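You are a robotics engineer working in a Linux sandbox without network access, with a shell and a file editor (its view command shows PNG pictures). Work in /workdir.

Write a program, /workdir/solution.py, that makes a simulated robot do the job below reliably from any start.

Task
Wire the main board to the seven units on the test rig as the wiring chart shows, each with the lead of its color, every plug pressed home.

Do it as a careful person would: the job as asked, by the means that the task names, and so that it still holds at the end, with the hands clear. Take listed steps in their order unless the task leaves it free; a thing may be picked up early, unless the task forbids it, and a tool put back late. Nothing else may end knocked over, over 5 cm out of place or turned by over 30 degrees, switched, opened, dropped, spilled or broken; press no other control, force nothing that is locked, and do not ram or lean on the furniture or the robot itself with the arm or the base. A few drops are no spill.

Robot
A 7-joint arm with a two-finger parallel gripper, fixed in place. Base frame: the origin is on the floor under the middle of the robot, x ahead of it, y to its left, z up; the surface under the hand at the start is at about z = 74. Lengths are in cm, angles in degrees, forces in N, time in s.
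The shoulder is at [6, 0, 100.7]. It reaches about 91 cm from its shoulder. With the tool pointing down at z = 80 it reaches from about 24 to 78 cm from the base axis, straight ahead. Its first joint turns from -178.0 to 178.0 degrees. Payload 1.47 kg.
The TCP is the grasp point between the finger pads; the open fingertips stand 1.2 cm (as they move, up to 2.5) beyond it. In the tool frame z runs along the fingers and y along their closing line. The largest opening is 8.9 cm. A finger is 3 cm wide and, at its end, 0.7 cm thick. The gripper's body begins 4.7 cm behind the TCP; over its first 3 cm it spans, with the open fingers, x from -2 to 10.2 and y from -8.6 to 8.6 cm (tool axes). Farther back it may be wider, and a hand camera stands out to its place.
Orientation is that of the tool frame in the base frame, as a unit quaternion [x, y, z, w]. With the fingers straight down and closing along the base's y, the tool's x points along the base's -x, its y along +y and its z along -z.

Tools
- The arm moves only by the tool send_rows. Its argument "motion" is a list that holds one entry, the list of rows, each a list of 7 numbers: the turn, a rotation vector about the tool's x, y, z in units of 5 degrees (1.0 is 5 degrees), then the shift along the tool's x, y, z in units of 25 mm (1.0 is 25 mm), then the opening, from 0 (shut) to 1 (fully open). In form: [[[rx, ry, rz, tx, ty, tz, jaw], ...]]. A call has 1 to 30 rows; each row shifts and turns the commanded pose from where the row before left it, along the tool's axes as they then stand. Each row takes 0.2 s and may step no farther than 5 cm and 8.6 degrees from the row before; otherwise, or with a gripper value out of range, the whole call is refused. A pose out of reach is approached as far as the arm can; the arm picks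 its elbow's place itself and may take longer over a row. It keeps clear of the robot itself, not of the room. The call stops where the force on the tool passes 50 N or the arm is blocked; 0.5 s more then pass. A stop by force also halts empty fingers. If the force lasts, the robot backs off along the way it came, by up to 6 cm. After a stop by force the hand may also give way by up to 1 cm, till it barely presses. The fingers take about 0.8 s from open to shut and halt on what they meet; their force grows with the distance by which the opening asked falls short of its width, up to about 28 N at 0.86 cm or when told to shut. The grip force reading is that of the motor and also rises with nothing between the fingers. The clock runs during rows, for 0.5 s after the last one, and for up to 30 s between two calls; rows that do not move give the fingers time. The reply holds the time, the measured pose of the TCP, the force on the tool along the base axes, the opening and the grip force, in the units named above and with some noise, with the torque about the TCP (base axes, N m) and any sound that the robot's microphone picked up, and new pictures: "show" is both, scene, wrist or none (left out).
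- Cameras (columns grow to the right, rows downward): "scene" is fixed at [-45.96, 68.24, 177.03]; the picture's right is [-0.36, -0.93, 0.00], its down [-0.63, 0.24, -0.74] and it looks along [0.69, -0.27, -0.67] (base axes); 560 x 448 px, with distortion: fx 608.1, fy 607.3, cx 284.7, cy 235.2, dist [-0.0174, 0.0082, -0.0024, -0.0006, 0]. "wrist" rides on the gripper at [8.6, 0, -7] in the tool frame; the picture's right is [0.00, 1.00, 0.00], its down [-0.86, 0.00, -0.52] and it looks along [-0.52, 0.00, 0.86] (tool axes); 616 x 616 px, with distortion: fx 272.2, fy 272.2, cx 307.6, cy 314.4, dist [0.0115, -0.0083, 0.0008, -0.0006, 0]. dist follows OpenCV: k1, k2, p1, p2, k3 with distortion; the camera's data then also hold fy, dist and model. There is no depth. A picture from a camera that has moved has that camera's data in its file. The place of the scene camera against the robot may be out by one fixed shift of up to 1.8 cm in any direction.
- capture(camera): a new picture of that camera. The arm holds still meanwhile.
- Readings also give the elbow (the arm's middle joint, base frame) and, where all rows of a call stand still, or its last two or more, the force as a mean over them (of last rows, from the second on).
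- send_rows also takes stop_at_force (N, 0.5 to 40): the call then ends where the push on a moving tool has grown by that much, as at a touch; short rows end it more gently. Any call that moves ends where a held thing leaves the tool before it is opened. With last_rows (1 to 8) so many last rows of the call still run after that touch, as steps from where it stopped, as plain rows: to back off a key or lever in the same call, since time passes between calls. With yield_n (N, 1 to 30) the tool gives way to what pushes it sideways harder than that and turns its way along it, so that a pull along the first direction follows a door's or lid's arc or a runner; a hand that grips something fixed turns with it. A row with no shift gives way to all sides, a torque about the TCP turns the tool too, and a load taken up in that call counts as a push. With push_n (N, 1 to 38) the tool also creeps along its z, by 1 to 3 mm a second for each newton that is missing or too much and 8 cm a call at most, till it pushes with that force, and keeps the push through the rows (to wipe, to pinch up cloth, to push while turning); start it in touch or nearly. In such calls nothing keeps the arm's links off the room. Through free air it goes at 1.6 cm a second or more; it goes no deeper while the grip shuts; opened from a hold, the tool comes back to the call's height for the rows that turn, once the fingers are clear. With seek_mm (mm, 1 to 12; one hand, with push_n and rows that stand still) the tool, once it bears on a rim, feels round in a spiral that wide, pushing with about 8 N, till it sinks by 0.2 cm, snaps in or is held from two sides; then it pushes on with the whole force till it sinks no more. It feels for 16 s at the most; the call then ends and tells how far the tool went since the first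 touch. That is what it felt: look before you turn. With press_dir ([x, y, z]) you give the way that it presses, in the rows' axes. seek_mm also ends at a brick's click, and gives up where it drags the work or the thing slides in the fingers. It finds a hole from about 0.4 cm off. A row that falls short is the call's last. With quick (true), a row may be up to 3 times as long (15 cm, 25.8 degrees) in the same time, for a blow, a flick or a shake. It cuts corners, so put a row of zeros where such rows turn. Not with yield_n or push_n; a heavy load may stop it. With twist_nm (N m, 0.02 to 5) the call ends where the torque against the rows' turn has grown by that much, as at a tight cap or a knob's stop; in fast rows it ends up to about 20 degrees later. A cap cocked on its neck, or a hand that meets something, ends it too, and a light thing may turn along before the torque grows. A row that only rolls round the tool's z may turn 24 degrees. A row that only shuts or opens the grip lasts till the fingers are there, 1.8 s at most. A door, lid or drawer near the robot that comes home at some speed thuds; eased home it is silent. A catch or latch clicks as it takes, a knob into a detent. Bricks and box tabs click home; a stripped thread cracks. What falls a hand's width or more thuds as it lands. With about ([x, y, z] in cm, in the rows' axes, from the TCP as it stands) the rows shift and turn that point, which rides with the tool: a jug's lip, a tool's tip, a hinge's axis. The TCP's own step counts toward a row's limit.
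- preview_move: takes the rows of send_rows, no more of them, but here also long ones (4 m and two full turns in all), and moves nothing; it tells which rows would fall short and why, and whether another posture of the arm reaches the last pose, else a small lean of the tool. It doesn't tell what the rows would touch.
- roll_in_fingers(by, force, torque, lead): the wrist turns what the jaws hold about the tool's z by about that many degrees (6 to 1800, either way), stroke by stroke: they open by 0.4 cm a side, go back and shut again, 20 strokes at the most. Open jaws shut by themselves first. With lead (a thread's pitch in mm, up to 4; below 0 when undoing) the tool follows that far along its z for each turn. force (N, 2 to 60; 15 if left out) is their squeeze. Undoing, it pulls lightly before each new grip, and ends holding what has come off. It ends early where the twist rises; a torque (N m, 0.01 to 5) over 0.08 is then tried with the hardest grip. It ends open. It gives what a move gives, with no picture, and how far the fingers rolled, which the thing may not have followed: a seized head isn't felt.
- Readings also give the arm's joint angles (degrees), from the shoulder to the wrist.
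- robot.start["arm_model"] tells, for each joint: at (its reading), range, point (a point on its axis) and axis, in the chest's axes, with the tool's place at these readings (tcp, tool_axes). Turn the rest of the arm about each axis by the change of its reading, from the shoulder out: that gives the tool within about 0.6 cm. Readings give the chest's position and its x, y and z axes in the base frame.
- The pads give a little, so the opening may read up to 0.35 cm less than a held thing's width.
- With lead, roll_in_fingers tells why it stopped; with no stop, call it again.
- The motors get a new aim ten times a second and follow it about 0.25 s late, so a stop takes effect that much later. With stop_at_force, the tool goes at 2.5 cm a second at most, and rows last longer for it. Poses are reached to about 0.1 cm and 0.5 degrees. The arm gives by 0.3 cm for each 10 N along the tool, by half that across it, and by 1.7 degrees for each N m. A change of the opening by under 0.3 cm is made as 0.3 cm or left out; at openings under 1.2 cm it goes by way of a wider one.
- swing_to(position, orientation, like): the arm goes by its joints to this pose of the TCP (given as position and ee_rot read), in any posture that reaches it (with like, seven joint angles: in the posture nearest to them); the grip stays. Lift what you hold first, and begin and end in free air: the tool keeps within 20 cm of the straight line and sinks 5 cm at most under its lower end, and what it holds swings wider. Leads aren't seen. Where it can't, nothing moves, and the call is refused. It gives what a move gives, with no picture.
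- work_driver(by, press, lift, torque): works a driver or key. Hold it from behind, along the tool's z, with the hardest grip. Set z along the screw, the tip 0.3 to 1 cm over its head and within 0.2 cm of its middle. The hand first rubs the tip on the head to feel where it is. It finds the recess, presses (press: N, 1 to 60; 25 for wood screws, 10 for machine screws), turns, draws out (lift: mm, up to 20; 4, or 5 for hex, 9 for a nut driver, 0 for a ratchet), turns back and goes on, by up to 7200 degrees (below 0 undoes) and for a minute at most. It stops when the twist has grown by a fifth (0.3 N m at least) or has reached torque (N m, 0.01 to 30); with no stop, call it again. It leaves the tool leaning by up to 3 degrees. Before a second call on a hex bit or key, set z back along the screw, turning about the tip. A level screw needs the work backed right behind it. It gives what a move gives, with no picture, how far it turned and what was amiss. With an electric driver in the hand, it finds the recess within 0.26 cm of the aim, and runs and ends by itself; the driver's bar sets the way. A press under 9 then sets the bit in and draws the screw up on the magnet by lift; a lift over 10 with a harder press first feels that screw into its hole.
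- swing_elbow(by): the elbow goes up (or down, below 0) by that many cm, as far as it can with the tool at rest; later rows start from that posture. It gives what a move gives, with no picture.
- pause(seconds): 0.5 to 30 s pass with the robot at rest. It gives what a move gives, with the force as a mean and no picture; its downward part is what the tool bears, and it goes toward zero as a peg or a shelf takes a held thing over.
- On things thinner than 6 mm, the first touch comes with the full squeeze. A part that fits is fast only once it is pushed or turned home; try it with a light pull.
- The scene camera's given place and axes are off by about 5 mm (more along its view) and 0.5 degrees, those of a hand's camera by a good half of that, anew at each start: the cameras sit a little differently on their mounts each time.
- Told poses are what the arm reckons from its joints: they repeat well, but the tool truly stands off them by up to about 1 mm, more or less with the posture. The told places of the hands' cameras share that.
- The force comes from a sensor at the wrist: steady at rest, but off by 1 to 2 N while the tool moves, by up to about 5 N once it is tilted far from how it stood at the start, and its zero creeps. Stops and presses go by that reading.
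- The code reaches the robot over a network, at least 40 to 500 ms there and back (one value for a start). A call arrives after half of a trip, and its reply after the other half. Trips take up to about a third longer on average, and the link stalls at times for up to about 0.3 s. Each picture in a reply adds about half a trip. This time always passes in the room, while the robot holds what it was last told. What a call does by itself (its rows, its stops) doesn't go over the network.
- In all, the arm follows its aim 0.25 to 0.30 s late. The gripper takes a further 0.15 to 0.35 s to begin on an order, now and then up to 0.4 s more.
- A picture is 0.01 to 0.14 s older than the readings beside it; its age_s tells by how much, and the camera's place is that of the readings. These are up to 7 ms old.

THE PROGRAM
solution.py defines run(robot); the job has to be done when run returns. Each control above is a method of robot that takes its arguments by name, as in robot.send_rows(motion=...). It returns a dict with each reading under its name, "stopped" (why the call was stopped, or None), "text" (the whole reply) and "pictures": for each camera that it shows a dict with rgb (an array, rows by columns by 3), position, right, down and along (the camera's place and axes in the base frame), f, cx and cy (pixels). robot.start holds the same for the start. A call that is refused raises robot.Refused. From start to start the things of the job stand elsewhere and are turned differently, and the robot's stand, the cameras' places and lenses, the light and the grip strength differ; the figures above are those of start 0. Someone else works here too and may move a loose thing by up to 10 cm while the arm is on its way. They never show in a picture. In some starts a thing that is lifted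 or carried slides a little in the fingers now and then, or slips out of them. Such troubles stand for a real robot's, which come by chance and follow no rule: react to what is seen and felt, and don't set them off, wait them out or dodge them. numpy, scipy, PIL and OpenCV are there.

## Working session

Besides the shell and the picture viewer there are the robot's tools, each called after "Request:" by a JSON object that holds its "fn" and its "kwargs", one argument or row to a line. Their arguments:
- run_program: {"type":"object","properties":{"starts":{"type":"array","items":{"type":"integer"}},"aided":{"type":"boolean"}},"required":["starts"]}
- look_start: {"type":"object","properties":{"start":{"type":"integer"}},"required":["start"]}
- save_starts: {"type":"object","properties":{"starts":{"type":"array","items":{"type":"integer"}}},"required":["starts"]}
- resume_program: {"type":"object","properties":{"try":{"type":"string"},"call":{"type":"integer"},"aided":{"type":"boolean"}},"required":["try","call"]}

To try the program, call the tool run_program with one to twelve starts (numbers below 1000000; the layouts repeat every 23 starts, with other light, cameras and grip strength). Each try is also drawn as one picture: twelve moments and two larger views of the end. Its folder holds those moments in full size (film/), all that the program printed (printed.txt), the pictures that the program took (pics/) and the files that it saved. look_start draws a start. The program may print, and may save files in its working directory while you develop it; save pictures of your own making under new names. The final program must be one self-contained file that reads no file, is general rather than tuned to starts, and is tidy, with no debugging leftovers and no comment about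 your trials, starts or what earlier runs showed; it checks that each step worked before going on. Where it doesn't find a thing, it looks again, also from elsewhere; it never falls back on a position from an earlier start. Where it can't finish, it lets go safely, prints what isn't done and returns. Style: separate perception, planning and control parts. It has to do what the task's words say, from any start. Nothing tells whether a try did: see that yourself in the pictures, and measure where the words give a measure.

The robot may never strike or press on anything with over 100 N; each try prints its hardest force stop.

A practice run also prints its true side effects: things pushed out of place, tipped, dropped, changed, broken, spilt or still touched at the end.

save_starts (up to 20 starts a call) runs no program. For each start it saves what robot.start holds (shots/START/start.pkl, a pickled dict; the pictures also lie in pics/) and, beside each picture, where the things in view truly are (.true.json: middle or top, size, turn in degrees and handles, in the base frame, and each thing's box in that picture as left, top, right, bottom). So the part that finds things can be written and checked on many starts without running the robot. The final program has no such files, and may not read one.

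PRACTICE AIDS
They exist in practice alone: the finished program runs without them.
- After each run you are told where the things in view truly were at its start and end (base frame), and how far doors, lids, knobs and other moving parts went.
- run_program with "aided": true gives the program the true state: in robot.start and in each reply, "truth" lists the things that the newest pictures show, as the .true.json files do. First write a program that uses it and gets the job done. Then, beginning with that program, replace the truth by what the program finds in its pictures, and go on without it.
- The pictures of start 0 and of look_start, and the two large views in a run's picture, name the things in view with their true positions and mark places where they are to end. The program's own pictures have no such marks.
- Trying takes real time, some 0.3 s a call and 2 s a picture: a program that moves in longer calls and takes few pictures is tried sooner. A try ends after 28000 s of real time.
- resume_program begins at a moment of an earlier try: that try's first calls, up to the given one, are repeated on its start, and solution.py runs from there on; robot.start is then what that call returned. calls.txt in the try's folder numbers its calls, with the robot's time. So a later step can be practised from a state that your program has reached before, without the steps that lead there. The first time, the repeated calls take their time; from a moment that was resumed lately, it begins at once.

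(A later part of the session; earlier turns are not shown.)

Request:
{"fn": "run_program", "kwargs": {
  "starts": [0,1,11,3],
  "aided": true
}}

```text
start 0: the program ran to its end; ended at 1978 s after 1121 calls; force stops 0; side effects: mb blue lead b on the floor; picture: runs/013_start0/film.png
truly, at the start (base frame, cm): red lead middle [69.5, 5.9, 74.5]; red plug middle [56.2, 0.6, 74.7], turned -69.0 degrees; red plug middle [82.9, 10.9, 74.7], turned -70.0 degrees; blue lead middle [30.5, 61.0, 74.8]; blue plug middle [19.9, 51.4, 74.7], turned -48.0 degrees; blue plug middle [41.2, 70.5, 74.7], turned -48.0 degrees; white lead middle [29.2, 43.5, 74.3]; white plug middle [19.3, 33.2, 74.6], turned -44.0 degrees; white plug middle [39.3, 53.6, 74.6], turned -44.0 degrees; yellow lead middle [78.6, 9.6, 74.3]; yellow plug middle [68.1, -0.2, 74.7], turned -47.0 degrees; yellow plug middle [89.1, 19.3, 74.7], turned -47.0 degrees; purple lead middle [75.2, -2.2, 74.3]; purple plug middle [64.6, -11.8, 74.6], turned -48.0 degrees; purple plug middle [85.8, 7.3, 74.6], turned -48.0 degrees; orange lead middle [29.3, 52.8, 74.3]
truly, at the end (base frame, cm): red lead middle [43.7, 38.7, 80.8]; red plug middle [43.4, 43.7, 78.6], turned 45.0 degrees; red plug middle [47.0, 30.4, 79.0], turned 46.0 degrees; blue plug middle [33.3, 22.4, 0.7], turned 37.0 degrees; white lead middle [50.0, 26.9, 81.3]; white plug middle [52.3, 34.5, 78.6], turned -135.0 degrees; white plug middle [54.7, 22.7, 79.2], turned -135.0 degrees; yellow lead middle [57.9, 27.5, 84.7]; yellow plug middle [52.2, 25.2, 79.0], turned -46.0 degrees; yellow plug middle [57.0, 30.1, 78.6], turned 45.0 degrees; purple lead middle [58.2, 19.3, 80.3]; purple plug middle [61.5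, 25.4, 78.7], turned 45.0 degrees; purple plug middle [51.6, 22.7, 78.8], turned 32.0 degrees; orange lead middle [65.4, 21.1, 81.2]; orange plug middle [66.0, 21.1, 78.6], turned -45.0 degrees; orange plug middle [59.7, 17.5, 79.0], turned -136.0 degrees
white lead: the arm finds no grip on the white plug
white lead: the fingers did not close squarely on the white plug
green lead: the arm finds no way on with the plug
green lead: the fingers did not close squarely on the green plug
blue lead: the blue plug was not found
blue lead: the fingers did not close squarely on the blue plug
blue lead: the blue lead was not found
red lead: the plug did not go home
red lead: the arm finds no grip on the red plug
orange lead: the plug did not go home
red lead: the arm finds no grip on the red plug
red lead: the arm finds no grip on the red plug
blue lead: the blue lead was not found
blue lead: the blue lead was not found
blue lead: the blue lead was not found
blue lead: the blue lead was not found
blue lead: the blue lead was not found
blue lead: the blue lead was not found
Not done: the blue lead from J1.
seated 12 time 1978.0

start 1: the program ran to its end; ended at 1258 s after 726 calls; force stops 0; side effects: none; picture: runs/013_start1/film.png
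truly, at the start (base frame, cm): red lead middle [49.6, -47.3, 74.3]; red plug middle [35.3, -48.5, 74.7], turned -86.0 degrees; red plug middle [63.9, -46.3, 74.7], turned -86.0 degrees; blue lead middle [51.1, 23.2, 74.3]; blue plug middle [36.9, 24.9, 74.7], turned -97.0 degrees; blue plug middle [65.3, 21.4, 74.7], turned -97.0 degrees; white lead middle [45.7, 14.4, 74.3]; white plug middle [31.4, 15.2, 74.6], turned -94.0 degrees; white plug middle [60.0, 13.3, 74.6], turned -94.0 degrees; yellow lead middle [46.0, -41.7, 74.3]; yellow plug middle [31.7, -42.0, 74.7], turned -89.0 degrees; yellow plug middle [60.3, -41.6, 74.7], turned -89.0 degrees; purple lead middle [50.9, -55.7, 74.3]; purple plug middle [36.7, -54.6, 74.6], turned -95.0 degrees; purple plug middle [65.2, -57.1, 74.6], turned -95.0 degrees; orange lead middle [42.2, 20.7, 74.3]
truly, at the end (base frame, cm): red lead middle [47.5, 2.1, 82.2]; red plug middle [51.5, 5.2, 78.6], turned 1.0 degrees; red plug middle [44.7, -6.7, 79.0], turned 1.0 degrees; blue lead middle [50.6, 0.8, 79.5]; blue plug middle [43.3, 2.4, 75.9], turned 139.0 degrees; blue plug middle [51.5, -1.1, 78.9], turned 89.0 degrees; white lead middle [49.9, -15.7, 81.8]; white plug middle [44.7, -17.7, 79.0], turned -180.0 degrees; white plug middle [51.5, -7.6, 78.6], turned 1.0 degrees; yellow lead middle [50.4, -17.2, 83.6]; yellow plug middle [44.7, -14.0, 79.0], turned 0.0 degrees; yellow plug middle [51.6, -14.0, 78.6], turned 0.0 degrees; purple lead middle [33.1, -9.6, 74.6]; purple plug middle [35.7, 2.2, 74.9], turned 122.0 degrees; purple plug middle [30.4, -22.9, 74.7], turned 167.0 degrees; orange lead middle [50.7, -26.8, 80.9]
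white lead: the plug did not go home
white lead: the plug did not go home
yellow lead: the fingers did not close squarely on the yellow plug
yellow lead: the fingers did not close squarely on the yellow plug
seated 14 time 1257.6

start 11: the program ran to its end; ended at 919 s after 611 calls; force stops 0; side effects: none; picture: runs/013_start11/film.png
truly, at the start (base frame, cm): red lead middle [66.1, -37.4, 74.3]; red plug middle [52.1, -40.2, 74.7], turned -80.0 degrees; red plug middle [80.2, -34.9, 74.7], turned -79.0 degrees; blue lead middle [69.2, 31.0, 74.3]; blue plug middle [54.9, 30.7, 74.7], turned -89.0 degrees; blue plug middle [83.5, 31.1, 74.7], turned -89.0 degrees; white lead middle [62.2, 20.8, 74.3]; white plug middle [48.1, 18.7, 74.6], turned -82.0 degrees; white plug middle [76.4, 22.7, 74.6], turned -82.0 degrees; yellow lead middle [56.4, -38.0, 74.5]; yellow plug middle [42.2, -36.1, 74.7], turned -98.0 degrees; yellow plug middle [70.5, -40.1, 74.7], turned -98.0 degrees; purple lead middle [58.4, -44.7, 74.3]; purple plug middle [44.1, -45.5, 74.6], turned -87.0 degrees; purple plug middle [72.7, -44.1, 74.6], turned -87.0 degrees; orange lead middle [68.5, 24.4, 74.3]
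truly, at the end (base frame, cm): red lead middle [65.8, 4.1, 83.2]; red plug middle [59.7, -1.8, 79.0], turned -180.0 degrees; red plug middle [66.6, 10.2, 78.6], turned 90.0 degrees; blue lead middle [66.3, 5.4, 81.7]; blue plug middle [66.6, 3.8, 78.6], turned -1.0 degrees; blue plug middle [59.7, 1.9, 79.1], turned 1.0 degrees; white lead middle [61.1, -5.3, 80.8]; white plug middle [59.5, -12.7, 79.2], turned 0.0 degrees; white plug middle [66.5, -2.6, 78.6], turned -1.0 degrees; yellow lead middle [64.3, -11.7, 82.4]; yellow plug middle [66.5, -9.0, 78.7], turned 150.0 degrees; yellow plug middle [59.6, -9.0, 79.0], turned 179.0 degrees; purple lead middle [62.8, -11.9, 82.7]; purple plug middle [66.6, -15.4, 78.6], turned 0.0 degrees; purple plug middle [59.7, -5.4, 79.0], turned 1.0 degrees; orange lead middle [66.4, -20.6, 81.2]
yellow lead: the plug did not go home
red lead: the arm finds no grip on the red plug
seated 14 time 919.0

start 3: the program ran to its end; ended at 1370 s after 855 calls; force stops 0; side effects: none; picture: runs/013_start3/film.png
truly, at the start (base frame, cm): red lead middle [58.5, -53.3, 74.5]; red plug middle [44.9, -57.2, 74.7], turned -84.0 degrees; red plug middle [70.5, -45.8, 74.7], turned -48.0 degrees; blue lead middle [65.2, 26.6, 74.3]; blue plug middle [50.9, 25.6, 74.7], turned -86.0 degrees; blue plug middle [79.5, 27.5, 74.7], turned -86.0 degrees; white lead middle [51.1, 11.7, 74.3]; white plug middle [37.4, 7.5, 74.6], turned -73.0 degrees; white plug middle [64.8, 15.7, 74.6], turned -73.0 degrees; yellow lead middle [53.7, -41.0, 74.3]; yellow plug middle [39.5, -43.1, 74.7], turned -82.0 degrees; yellow plug middle [67.9, -39.1, 74.7], turned -82.0 degrees; purple lead middle [56.9, -51.3,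 74.3]; purple plug middle [42.8, -49.6, 74.6], turned -93.0 degrees; purple plug middle [70.8, -53.7, 74.6], turned -94.0 degrees; orange lead middle [52.0, 19.2, 74.3]
truly, at the end (base frame, cm): red lead middle [59.7, 0.4, 81.3]; red plug middle [61.5, 5.2, 78.6], turned 0.0 degrees; red plug middle [54.7, -6.7, 79.0], turned 0.0 degrees; blue lead middle [60.9, -0.4, 82.4]; blue plug middle [61.5, -1.2, 78.6], turned -90.0 degrees; blue plug middle [54.8, -3.1, 79.1], turned 0.0 degrees; white lead middle [58.2, -13.1, 80.2]; white plug middle [61.5, -7.6, 78.6], turned -180.0 degrees; white plug middle [54.7, -17.6, 79.0], turned -179.0 degrees; yellow lead middle [60.1, -17.3, 80.5]; yellow plug middle [54.8, -14.0, 79.1], turned -1.0 degrees; yellow plug middle [61.6, -14.0, 78.6], turned 1.0 degrees; purple lead middle [58.6, -15.7, 86.1]; purple plug middle [61.7, -20.3, 78.8], turned 0.0 degrees; purple plug middle [54.7, -10.3, 79.0], turned 1.0 degrees; orange lead middle [59.4, -28.9, 83.5]
white lead: the arm finds no grip on the white plug
white lead: the plug did not go home
green lead: no plug of the green lead can be taken
green lead: the fingers did not close squarely on the green plug
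green lead: the fingers did not close squarely on the green plug
green lead: the green plug is not where it was
yellow lead: the plug did not go home
red lead: no plug of the red lead can be taken
red lead: the plug did not go home
green lead: the fingers did not close squarely on the green plug
green lead: the fingers did not close squarely on the green plug
green lead: the fingers did not close squarely on the green plug
green lead: the fingers did not close squarely on the green plug
green lead: the green plug is not where it was
Not done: the green lead from J6.
seated 12 time 1370.0
```

```bash
cd /workdir && cut -c1-200 runs/013_start11/log.txt
```

```text
[12 18s] rig [59.64 -8.92 74.1 ] -90.1 mount [ 0.07  0.07 -0.19] [-0.03  0.1  -0.07] grip None b1 r0 p4f y3 w2f g6f o5 
[16 26s] scan (36, 6) red:(31,-7c)(26,21c)b0.7 purple:(37,-16)(35,13) yellow:(27,-17c)(31,11c)
[18 31s] scan (-36, 6) blue:(-40,-5c)(-40,24) white:(-28,-12)(-32,17c) green:(-43,12c)(-40,-16) orange:(-33,-6c)(-34,23c)
[18 31s] == connect_board purple
[22 39s]   inspect purple [35.2 13.   0.5] [93. -0.  0.] h 0.0 | err [ 0.   -0.02  0.12] dpitch 0
[30 48s]   grasped lean 68 w 1.8 open 3.4 tipx -0.48 width 1.83 N 24.6 | err [0.   0.06 0.09] dpitch 0
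[34 59s]   carried side 180 w 1.81 | err [-0.03 -0.01  0.08] dpitch -1
[46 76s]    press 0.85/1 0.73/3 0.62/6 0.52/8 0.42/12 0.36/14 -0.06/10snap
[46 76s]   HOME off [0.02 0.07 0.05]
[48 79s] == connect_unit purple
[54 88s]   inspect purple [ 8.8 -8.7  1.2] [-114.   25.  -88.] h 0.0 | err [ 0.1  -0.05 -0.01] dpitch -5
[60 96s]   grasped lean 68 w 1.2 open 2.8 tipx -0.31 width 1.2 N 24.5 | err [-0.02 -0.19 -0.02] dpitch -4
[63 101s]   carried side -90 w 1.2 | err [-0.05 -0.06 -0.01] dpitch -7
[74 117s]    press 0.81/0 0.75/3 0.74/6 0.73/11 0.72/13 0.70/16
[90 139s]    press 0.85/-0 0.72/2 0.63/5 0.54/7 0.46/8 0.37/11 0.34/15 0.30/16 0.22/20 0.19/23 0.13/27 0.08/28 -0.42/27snap
[90 139s]   HOME off [-0.1  -0.08  0.34]
[95 147s] scan (36, 6) red:(31,-7c)(26,21c)b0.6 yellow:(31,11c)(27,-17c)
[95 147s] == connect_board white
[101 158s]   inspect white [-27.7 -11.7   0.5] [-82.  -0.   0.] h 0.0 | err [ 0.   -0.07 -0.08] dpitch 0
[107 165s]   grasped lean 20 w 1.8 open 3.4 tipx -0.39 width 1.83 N 25.2 | err [ 0.   -0.05 -0.02] dpitch 0
[107 165s] == lay_out white
[111 174s]   carried side 180 w 1.81 | err [0.04 0.05 0.02] dpitch -1
[116 183s] scan (0, -10) yellow:(27,-17c)(31,11c) white:(16,-14)(-13,-14)
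[119 187s] scan (-36, 6) blue:(-40,-5)(-40,24) green:(-43,12c)(-40,-16) orange:(-33,-6c)(-34,23c)
[119 187s] == connect_board white
[123 194s]   inspect white [-13.  -13.9   0.7] [179.  11.  -2.] h 0.0 | err [-0.05 -0.02 -0.03] dpitch 0
[132 206s]   grasped lean 68 w 1.8 open 3.4 tipx -0.65 width 1.83 N 24.9 | err [-0.05  0.01 -0.01] dpitch 0
[136 218s]   carried side 0 w 1.83 | err [-0.01 -0.03 -0.06] dpitch -1
[149 238s]    press 0.75/1 0.60/4 0.51/6 0.49/10 0.47/15 0.30/15 0.25/19 -0.14/16snap
[149 238s]   HOME off [ 0.04 -0.07  0.12]
[151 242s] == connect_unit white
[156 249s]   inspect white [-13.  -13.9   0.7] [-109.   11.   -1.] h 0.0 | err [-0.04 -0.06 -0.02] dpitch -1
[162 257s]   grasped lean 68 w 1.8 open 3.4 tipx -0.58 width 1.83 N 24.7 | err [-0.04  0.05 -0.04] dpitch 0
[165 262s]   carried side 180 w 1.83 | err [ 0.05 -0.03  0.08] dpitch -2
[178 281s]    press 0.87/0 0.72/2 0.60/5 0.48/8 0.42/10 0.36/13 0.29/16 -0.15/13snap
[178 281s]   HOME off [-0.02  0.06  0.13]
[180 284s] == connect_board blue
[186 293s]   inspect blue [-40.1  23.7   0.6] [91. -0.  0.] h 0.0 | err [0.   0.06 0.11] dpitch 0
[195 306s]   grasped lean 68 w 1.4 open 3.0 tipx -0.56 width 1.4 N 24.7 | err [ 0.   -0.02  0.06] dpitch 0
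[199 315s]   carried side 180 w 1.4 | err [-0.01  0.05  0.1 ] dpitch -1
[211 333s]    press 0.88/1 0.71/4 0.61/7 0.51/8 0.39/11 0.34/14 -0.06/12snap
[211 333s]   HOME off [0.03 0.02 0.05]
[213 336s] == connect_unit blue
[219 345s]   inspect blue [  4.1 -10.4   1. ] [-90.  20. -92.] h 0.0 | err [ 0.17 -0.09  0.01] dpitch -2
[226 352s]   grasped lean 60 w 1.4 open 3.0 tipx -0.63 width 1.44 N 25.3 | err [-0.08  0.03  0.04] dpitch -3
[229 357s]   carried side -90 w 1.44 | err [ 0.   -0.03  0.13] dpitch -3
[247 383s]    press 0.87/1 0.75/3 0.64/5 0.52/8 0.47/11 0.42/14 0.38/17 0.33/19 0.29/22 0.25/25 0.20/27 0.10/30 -0.69/22snap
[247 383s]   HOME off [-0.02 -0.05  0.63]
[253 391s] scan (-36, 6) green:(-43,12)(-40,-16) orange:(-33,-6)(-34,23)
[253 391s] == connect_board green
[257 397s]   inspect green [-43.   12.4   0.5] [96. -0.  0.] h 0.0 
[265 408s]   grasped lean 68 w 1.8 open 3.4 tipx -0.50 width 1.81 N 24.4 
[269 418s]   carried side 0 w 1.81 
[282 438s]    press 0.85/1 0.76/3 0.63/5 0.59/8 0.47/10 0.45/13 0.40/16 -0.03/15snap
[282 438s]   HOME off [ 0.05 -0.06  0.02]
[284 441s] == connect_unit green
[290 450s]   inspect green [-10.  -13.    1.1] [-117.   27. -174.] h 0.0 
[297 458s]   grasped lean 68 w 1.8 open 3.4 tipx -0.83 width 1.81 N 24.9 
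[300 463s]   carried side 180 w 1.81 
[319 491s]    press 0.93/-0 0.83/3 0.83/6 0.61/7 0.61/9 0.60/12 0.59/16 0.58/18 0.48/19 0.43/22 0.35/25 0.28/27 0.16/27 -0.37/24snap
[319 491s]   HOME off [0.03 0.1  0.33]
[323 497s] scan (-36, 6) orange:(-33,-6)(-34,23)
[323 497s] == connect_board orange
[327 503s]   inspect orange [-33.7  23.    0.6] [91. -0.  0.] h 0.0 
[329 507s]   swing [ 57.  59. -62.  89. -35. -16.  83.] off 17.0 None
[335 513s]   grasped lean 68 w 1.4 open 3.0 tipx -0.57 width 1.4 N 24.5 
[339 522s]   carried side 0 w 1.4 
[352 541s]    press 0.94/0 0.85/3 0.67/5 0.51/7 0.47/10 0.40/12 0.36/14 -0.04/12snap
[352 541s]   HOME off [ 0.08 -0.06  0.03]
[354 544s] == connect_unit orange
[360 553s]   inspect orange [ -8.7 -10.3   1.1] [-133.   28.    5.] h 0.0 
[368 562s]   grasped lean 62 w 1.4 open 3.0 tipx -0.99 width 1.4 N 24.9 
[371 567s]   carried side -90 w 1.4 
[385 588s]    press 0.87/0 0.74/3 0.58/5 0.52/6 0.38/8 0.32/11 0.27/13 0.22/16 -0.17/13snap
[385 588s]   HOME off [-0.03 -0.07  0.14]
[390 596s] scan (-36, 6) 
[390 596s] == connect_board yellow
[396 604s]   inspect yellow [31.1 10.8  0.6] [82. -0.  0.] h 0.0 | err [0.   0.05 0.11] dpitch 0
[404 615s]   grasped lean 68 w 1.4 open 3.0 tipx -0.47 width 1.4 N 24.7 | err [-0.    0.08  0.05] dpitch 1
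[408 624s]   carried side 0 w 1.4 | err [0.08 0.01 0.08] dpitch -1
[421 643s]    press 0.92/1 0.79/3 0.68/6 0.52/8 0.46/11 0.41/14 0.35/18 -0.01/15snap
[421 643s]   HOME off [ 0.05 -0.06 -0.01]
[423 646s] == connect_unit yellow
[428 654s]   inspect yellow [-15. -14.   1.] [-101.   18.   91.] h 0.0 | err [-0.06  0.06 -0.02] dpitch -1
[435 662s]   grasped lean 68 w 1.4 open 3.0 tipx -0.90 width 1.44 N 24.4 | err [-0.13 -0.09  0.07] dpitch -10
[438 666s]   carried side -90 w 1.4 | err [-0.13 -0.01  0.37] dpitch -13
[459 696s]    press 1.20/0 1.12/4 1.11/6 1.10/11 1.07/13 1.04/16 0.98/18 0.95/21 0.93/23 0.91/25 0.89/27 0.81/29 0.43/28 0.22/28 -0.33/24 -0.33/30
[466 706s]    holds False
[466 706s] SETBACK press_home the plug did not go home w 1.4 q [ -59.   45.   54.  110.  -59.   33. -152.]
[471 716s] == connect_unit yellow
[475 720s]   inspect yellow [-14.8 -13.2   0.6] [-101.   -0.    0.] h 0.0 | err [ 0.2  -0.05 -0.02] dpitch 7
[482 728s]   grasped lean 46 w 1.4 open 3.0 tipx -0.04 width 1.4 N 25.1 | err [ 0.2  -0.23  0.04] dpitch 7
[485 733s]   carried side 240 w 1.4 | err [0.2  0.02 0.14] dpitch 0
[498 753s]    press 0.90/1 0.81/4 0.68/7 0.55/9 0.50/11 0.43/14 0.39/17 0.09/15snap
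[498 753s]   HOME off [-0.08  0.01 -0.11]
[503 760s] scan (36, 6) red:(31,-7)(26,21)
[503 760s] == connect_board red
[507 765s]   inspect red [31.2 -7.5  0.6] [-80.  -0.   0.] h 0.0 | err [ 0.   -0.08 -0.03] dpitch 0
[507 765s] SETBACK approach the arm finds no grip on the red plug w 2.2 q [-101.   53.   54.   91.   -2.   58.  -60.]
[511 770s] scan (36, 6) red:(31,-8)(26,21)
[511 770s] == connect_board red
[513 770s] scan (36, 6) red:(31,-8)(26,21)
[519 781s]   inspect red [31.1 -7.5  0.6] [-81.  -0.   0.] h 0.0 | err [ 0.   -0.16 -0.02] dpitch 0
[525 788s]   grasped lean -0 w 1.4 open 3.0 tipx -0.52 width 1.4 N 25.0 | err [ 0.   -0.16 -0.02] dpitch 0
[525 788s] == lay_out red
[528 796s]   carried side 0 w 1.4 | err [0.04 0.   0.03] dpitch 0
[533 806s] scan (0, -10) red:(-15,-9)(13,-14)
[535 809s] scan (36, 6) 
[535 809s] == connect_board red
[539 815s]   inspect red [ 13.  -14.    0.8] [-0.  8. 88.] h 0.0 | err [-0.13 -0.03  0.09] dpitch 3
[545 822s]   grasped lean 68 w 1.4 open 3.0 tipx -0.63 width 1.44 N 24.7 | err [ 0.03 -0.21  0.1 ] dpitch 3
[549 833s]   carried side 180 w 1.4 | err [0.04 0.04 0.1 ] dpitch -2
[562 852s]    press 1.04/0 0.86/3 0.73/5 0.65/9 0.47/10 0.41/12 0.36/15 -0.05/12snap
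[562 852s]   HOME off [-0.08  0.04  0.03]
[564 855s] == connect_unit red
[570 863s]   inspect red [  8.5 -11.8   1.4] [-83.  42. 144.] h 0.0 | err [-0.02  0.06  0.04] dpitch 0
[578 872s]   grasped lean 68 w 1.4 open 3.0 tipx -0.90 width 1.44 N 24.8 | err [-0.03 -0.12  0.  ] dpitch 0
[581 877s]   carried side -90 w 1.44 | err [-0.02  0.    0.08] dpitch -2
[594 896s]    press 0.90/1 0.90/5 0.66/5 0.63/7 0.47/10 0.43/12 0.36/14 -0.06/12snap
[594 896s]   HOME off [-0.   -0.08  0.04]
[611 919s] check None
[611 919s] end [0, 1, 2, 3, 4, 5, 6, 7, 8, 9, 10, 11, 12, 13] sounds snapsnapsnapsnapsnapsnapsnapsnapsnapsnapsnapsnapsnapsnap cpu 35
```

View /workdir/runs/013_start11/film.png

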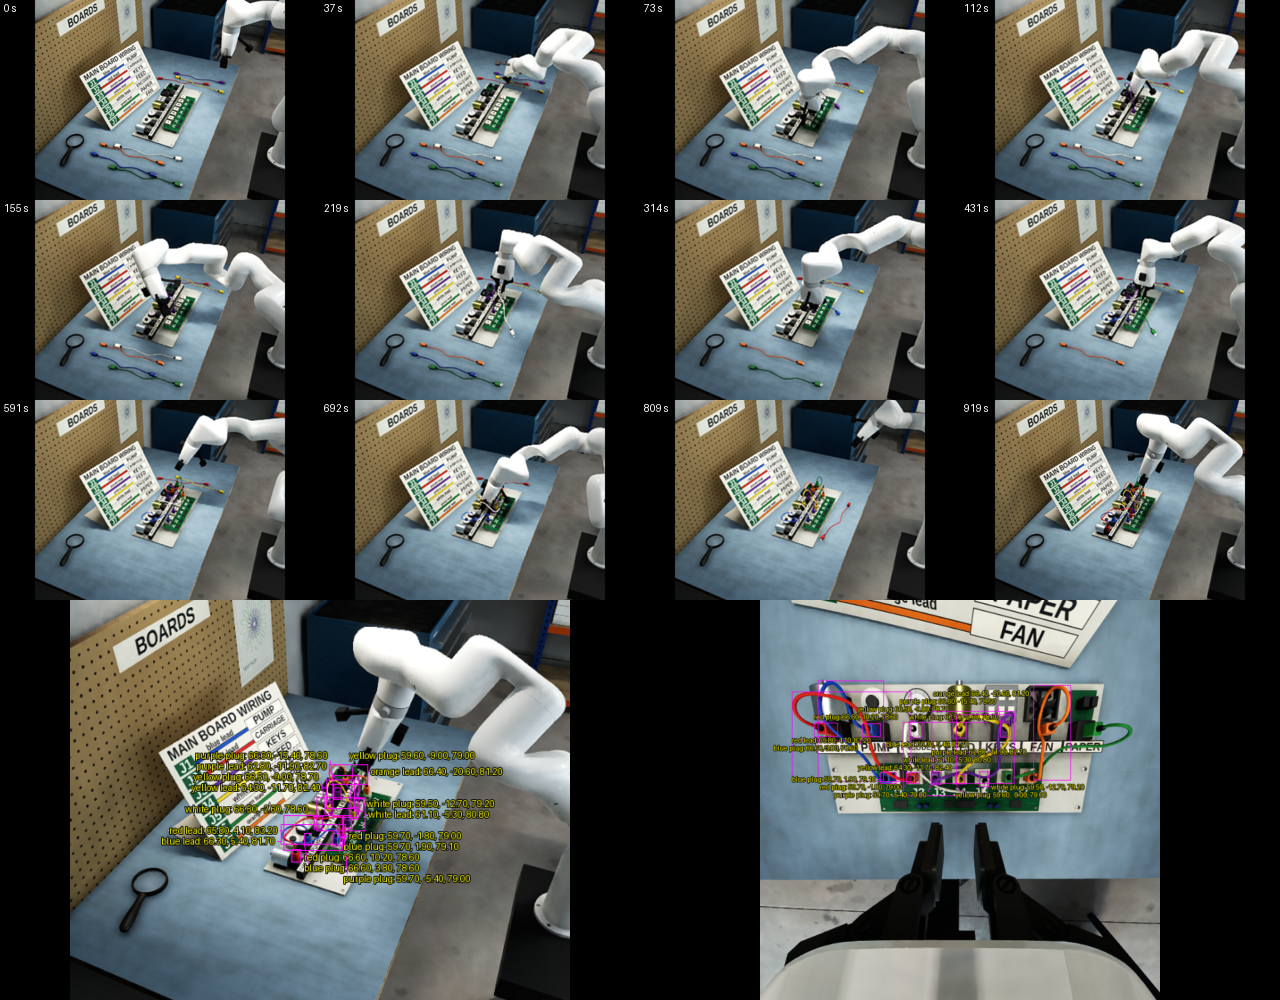

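```bash
cd /workdir; ls; ls runs | tail -30; wc -l src/*.py; cat mk.sh; cat tmp/dev.py
```

```text
__pycache__
mk.sh
pics
runs
shots
solution.py
src
start0
tmp
002_start1
003_start1
004_start1
005_start0
005_start1
005_start11
005_start4
006_start11
007_start0
007_start1
007_start11
008_start11
009_start11
010_start11
011_start11
012_start11
013_start0
013_start1
013_start11
013_start3
  102 src/a_geom.py
   98 src/b1_view.py
   96 src/b2_rig.py
   83 src/b3_chart.py
  245 src/b4_plug.py
  187 src/c_kin.py
  200 src/c_plan.py
  132 src/d_arm.py
  410 src/e_job.py
 1553 total
#!/bin/bash
# usage: mk.sh [dev]
cd /workdir; cat src/[a-e]*.py > solution.py; [ -n "$1" ] && cat tmp/$1.py >> solution.py; python -m py_compile solution.py && wc -l solution.py


# ---- practice instrumentation (never part of the final file)
import pickle as _pk, time as _time
np.set_printoptions(precision=2,suppress=True,linewidth=220)
_S=dict(t=0,truth=[],job=None,n=0,call=0,press=None)
def _ypr(R):
    z=R[:,2]; y=heading(z); p=-np.degrees(np.arcsin(z[2])); r=heading((plug_axes(y,p).T@R)[:,0]); return np.array([y,p,r]).round(0)
def _pl(P):
    r=_S['job'].bench.rig; P=r.inverse()@P; return f'{P.p.round(1)} {_ypr(P.R)}'
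def _log(*a):
    s=f"[{_S['call']} {_S['t']:.0f}s] "+' '.join(str(x) for x in a)
    open('log.txt','a').write(s+'\n')
def _truth(colour,P):
    c=[t for t in _S['truth'] if t['name']==colour+' plug']
    if not c: return ''
    t=min(c,key=lambda t:np.linalg.norm(t['centre']-P.p)); y=_ypr(P.R)
    return f"| err {P.into(t['centre'])} dpitch {90-t['tilt']-y[1]:.0f}"
class _Rob:
    def __init__(s,r): s.r=r; s.start=r.start; s.Refused=r.Refused
    def __getattr__(s,n):
        def f(**k):
            _S['call']+=1
            try: rep=getattr(s.r,n)(**k)
            except s.r.Refused as e:
                _log('REFUSED',n,str(e)[:150],np.round(k.get('like',[]))); raise
            _S['t']=rep.get('time',_S['t']); _S['last']=rep
            if rep.get('truth') is not None and rep.get('pictures'): _S['truth']=rep['truth']
            if n=='capture':
                _S['n']+=1; p=dict(rep['pictures'][k['camera']]); p['rgb']=cv2.imencode('.png',p['rgb'])[1]
                j=_S['job']; b=j.bench; _pk.dump(dict(pic=p,truth=rep.get('truth'),mount=b.mount and tuple(b.mount),rig=b.rig and tuple(b.rig),tool=tuple(j.arm.pose),
                    seated={k:tuple(v) for k,v in b.seated.items()},grip=j.hand.grip and (tuple(j.hand.grip.hold),j.hand.grip.width)),open(f"v{_S['call']:03d}.pkl",'wb'))
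            elif n=='swing_to':
                off=np.abs(np.array(rep['joint angles'])-k['like']).max().round()
                if off>12 or rep.get('stopped'): _log('  swing',np.round(k['like']),'off',off,rep.get('stopped'))
            if _S['press'] is not None and 'mean force' in rep: _S['press'].append((rep['position'][2],rep['mean force'][2],rep.get('heard') or ''))
            elif (rep.get('stopped') and 'stop_at_force' not in k) or rep.get('heard'):
                _log('  >',(rep.get('stopped') or '')[:110],'heard',rep.get('heard'),'F',rep.get('ft_force'),'w',rep.get('width'))
            return rep
        return f
def _wrap(cls,name,pre=None,post=None):
    g=getattr(cls,name)
    def f(self,*a,**k):
        if pre: pre(self,*a,**k)
        try: r=g(self,*a,**k)
        except Setback as e:
            _S['press']=None
            if not getattr(e,'_l',0): e._l=1; _log('SETBACK',name,str(e)[:200],'w',_S['job'].arm.width,'q',_S['job'].arm.q.round())
            raise
        if post: post(self,r,*a,**k)
        return r
    setattr(cls,name,f)
def _gr(g): return f'lean {np.degrees(np.arctan2(g.hold.R[2,2],-g.hold.R[0,2])):.0f} w {g.width:.1f} open {g.opening:.1f} tipx {g.hold.out([-1.5,0,FINGER_REACH])[0]:.2f}'
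def _inhand(self):
    if 'truth' in _S['last'] or _LOOK: self.bench.look(); return _truth(_S['lead'].colour,self.arm.pose@self.grip.hold.inverse())
    return ''
_LOOK=True
def _pressed(s,r,tool,*a):
    P=_S['press']; _S['press']=None; _log('   press',' '.join(f'{z-tool.p[2]:.2f}/{f-P[0][1]:.0f}{h}' for z,f,h in P[1:-1]))
_wrap(Bench,'survey',post=lambda s,r,*a:_log('rig',s.rig.p,round(heading(s.rig.R[:,0]),1),'mount',s.mount.p,np.degrees(rotvec(s.mount.R)),'grip',_S['last'].get('gripper_force'),''.join(f'{l.colour[0]}{l.unit-7}{"f" if l.body is FLAT_BODY else ""} ' for l in s.leads)))
_wrap(Bench,'scan',post=lambda s,r,spot:_log('scan',spot,' '.join(l.colour+':'+''.join('(%.0f,%.0f%s)'%(*s.rig.into(p.pose.p)[:2],'c'*int(p.crowded)) for p in s.records[l.colour].plugs)+(f'b{s.records[l.colour].buried:.1f}' if s.records[l.colour].buried>.05 else '') for l in s.loose() if any(np.linalg.norm(s.rig.into(p.pose.p)[:2]-spot)<30 for p in s.records[l.colour].plugs))))
_wrap(Bench,'inspect',post=lambda s,r,lead,*a:_log('  inspect',lead.colour,_pl(r),f'h {hover(lead,r):.1f}',_truth(lead.colour,r)))
_wrap(Bench,'search'); _wrap(Bench,'check',post=lambda s,r:_log('check',r)); _wrap(Hand,'approach')
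_wrap(Hand,'grasp',post=lambda s,r,lead,g:_log('  grasped',_gr(s.grip),'width',s.arm.width,'N',_S['last'].get('gripper_force'),_truth(lead.colour,s.grip.plug)))
_wrap(Hand,'carry',post=lambda s,r,w:_log('  carried side',round(attitude(s.bench.rig.inverse()@r)[0]),'w',s.arm.width,_inhand(s)))
_wrap(Arm,'press',pre=lambda *a:_S.update(press=[]),post=_pressed)
_wrap(Arm,'holds_fast',post=lambda s,r:_log('   holds',r))
_wrap(Hand,'press_home',post=lambda s,r,seat:_log('  HOME off',seat.into((s.arm.pose@s.grip.hold.inverse()).out([0,0,2.1]))-[0,0,2.1]))
for _n in ('connect_board','connect_unit','start_over','lay_out'): _wrap(Job,_n,pre=lambda s,lead,*a,_n=_n:(_S.update(lead=lead),_log('==',_n,lead.colour)))
def run(robot):
    job=Job(_Rob(robot)); _S['job']=job; t=_time.process_time()
    try: job.work()
    finally:
        _log('end',sorted(job.bench.seated),'sounds',job.arm.sounds,'cpu',round(_time.process_time()-t)); print('seated',len(job.bench.seated),'time',_S['t'])
```

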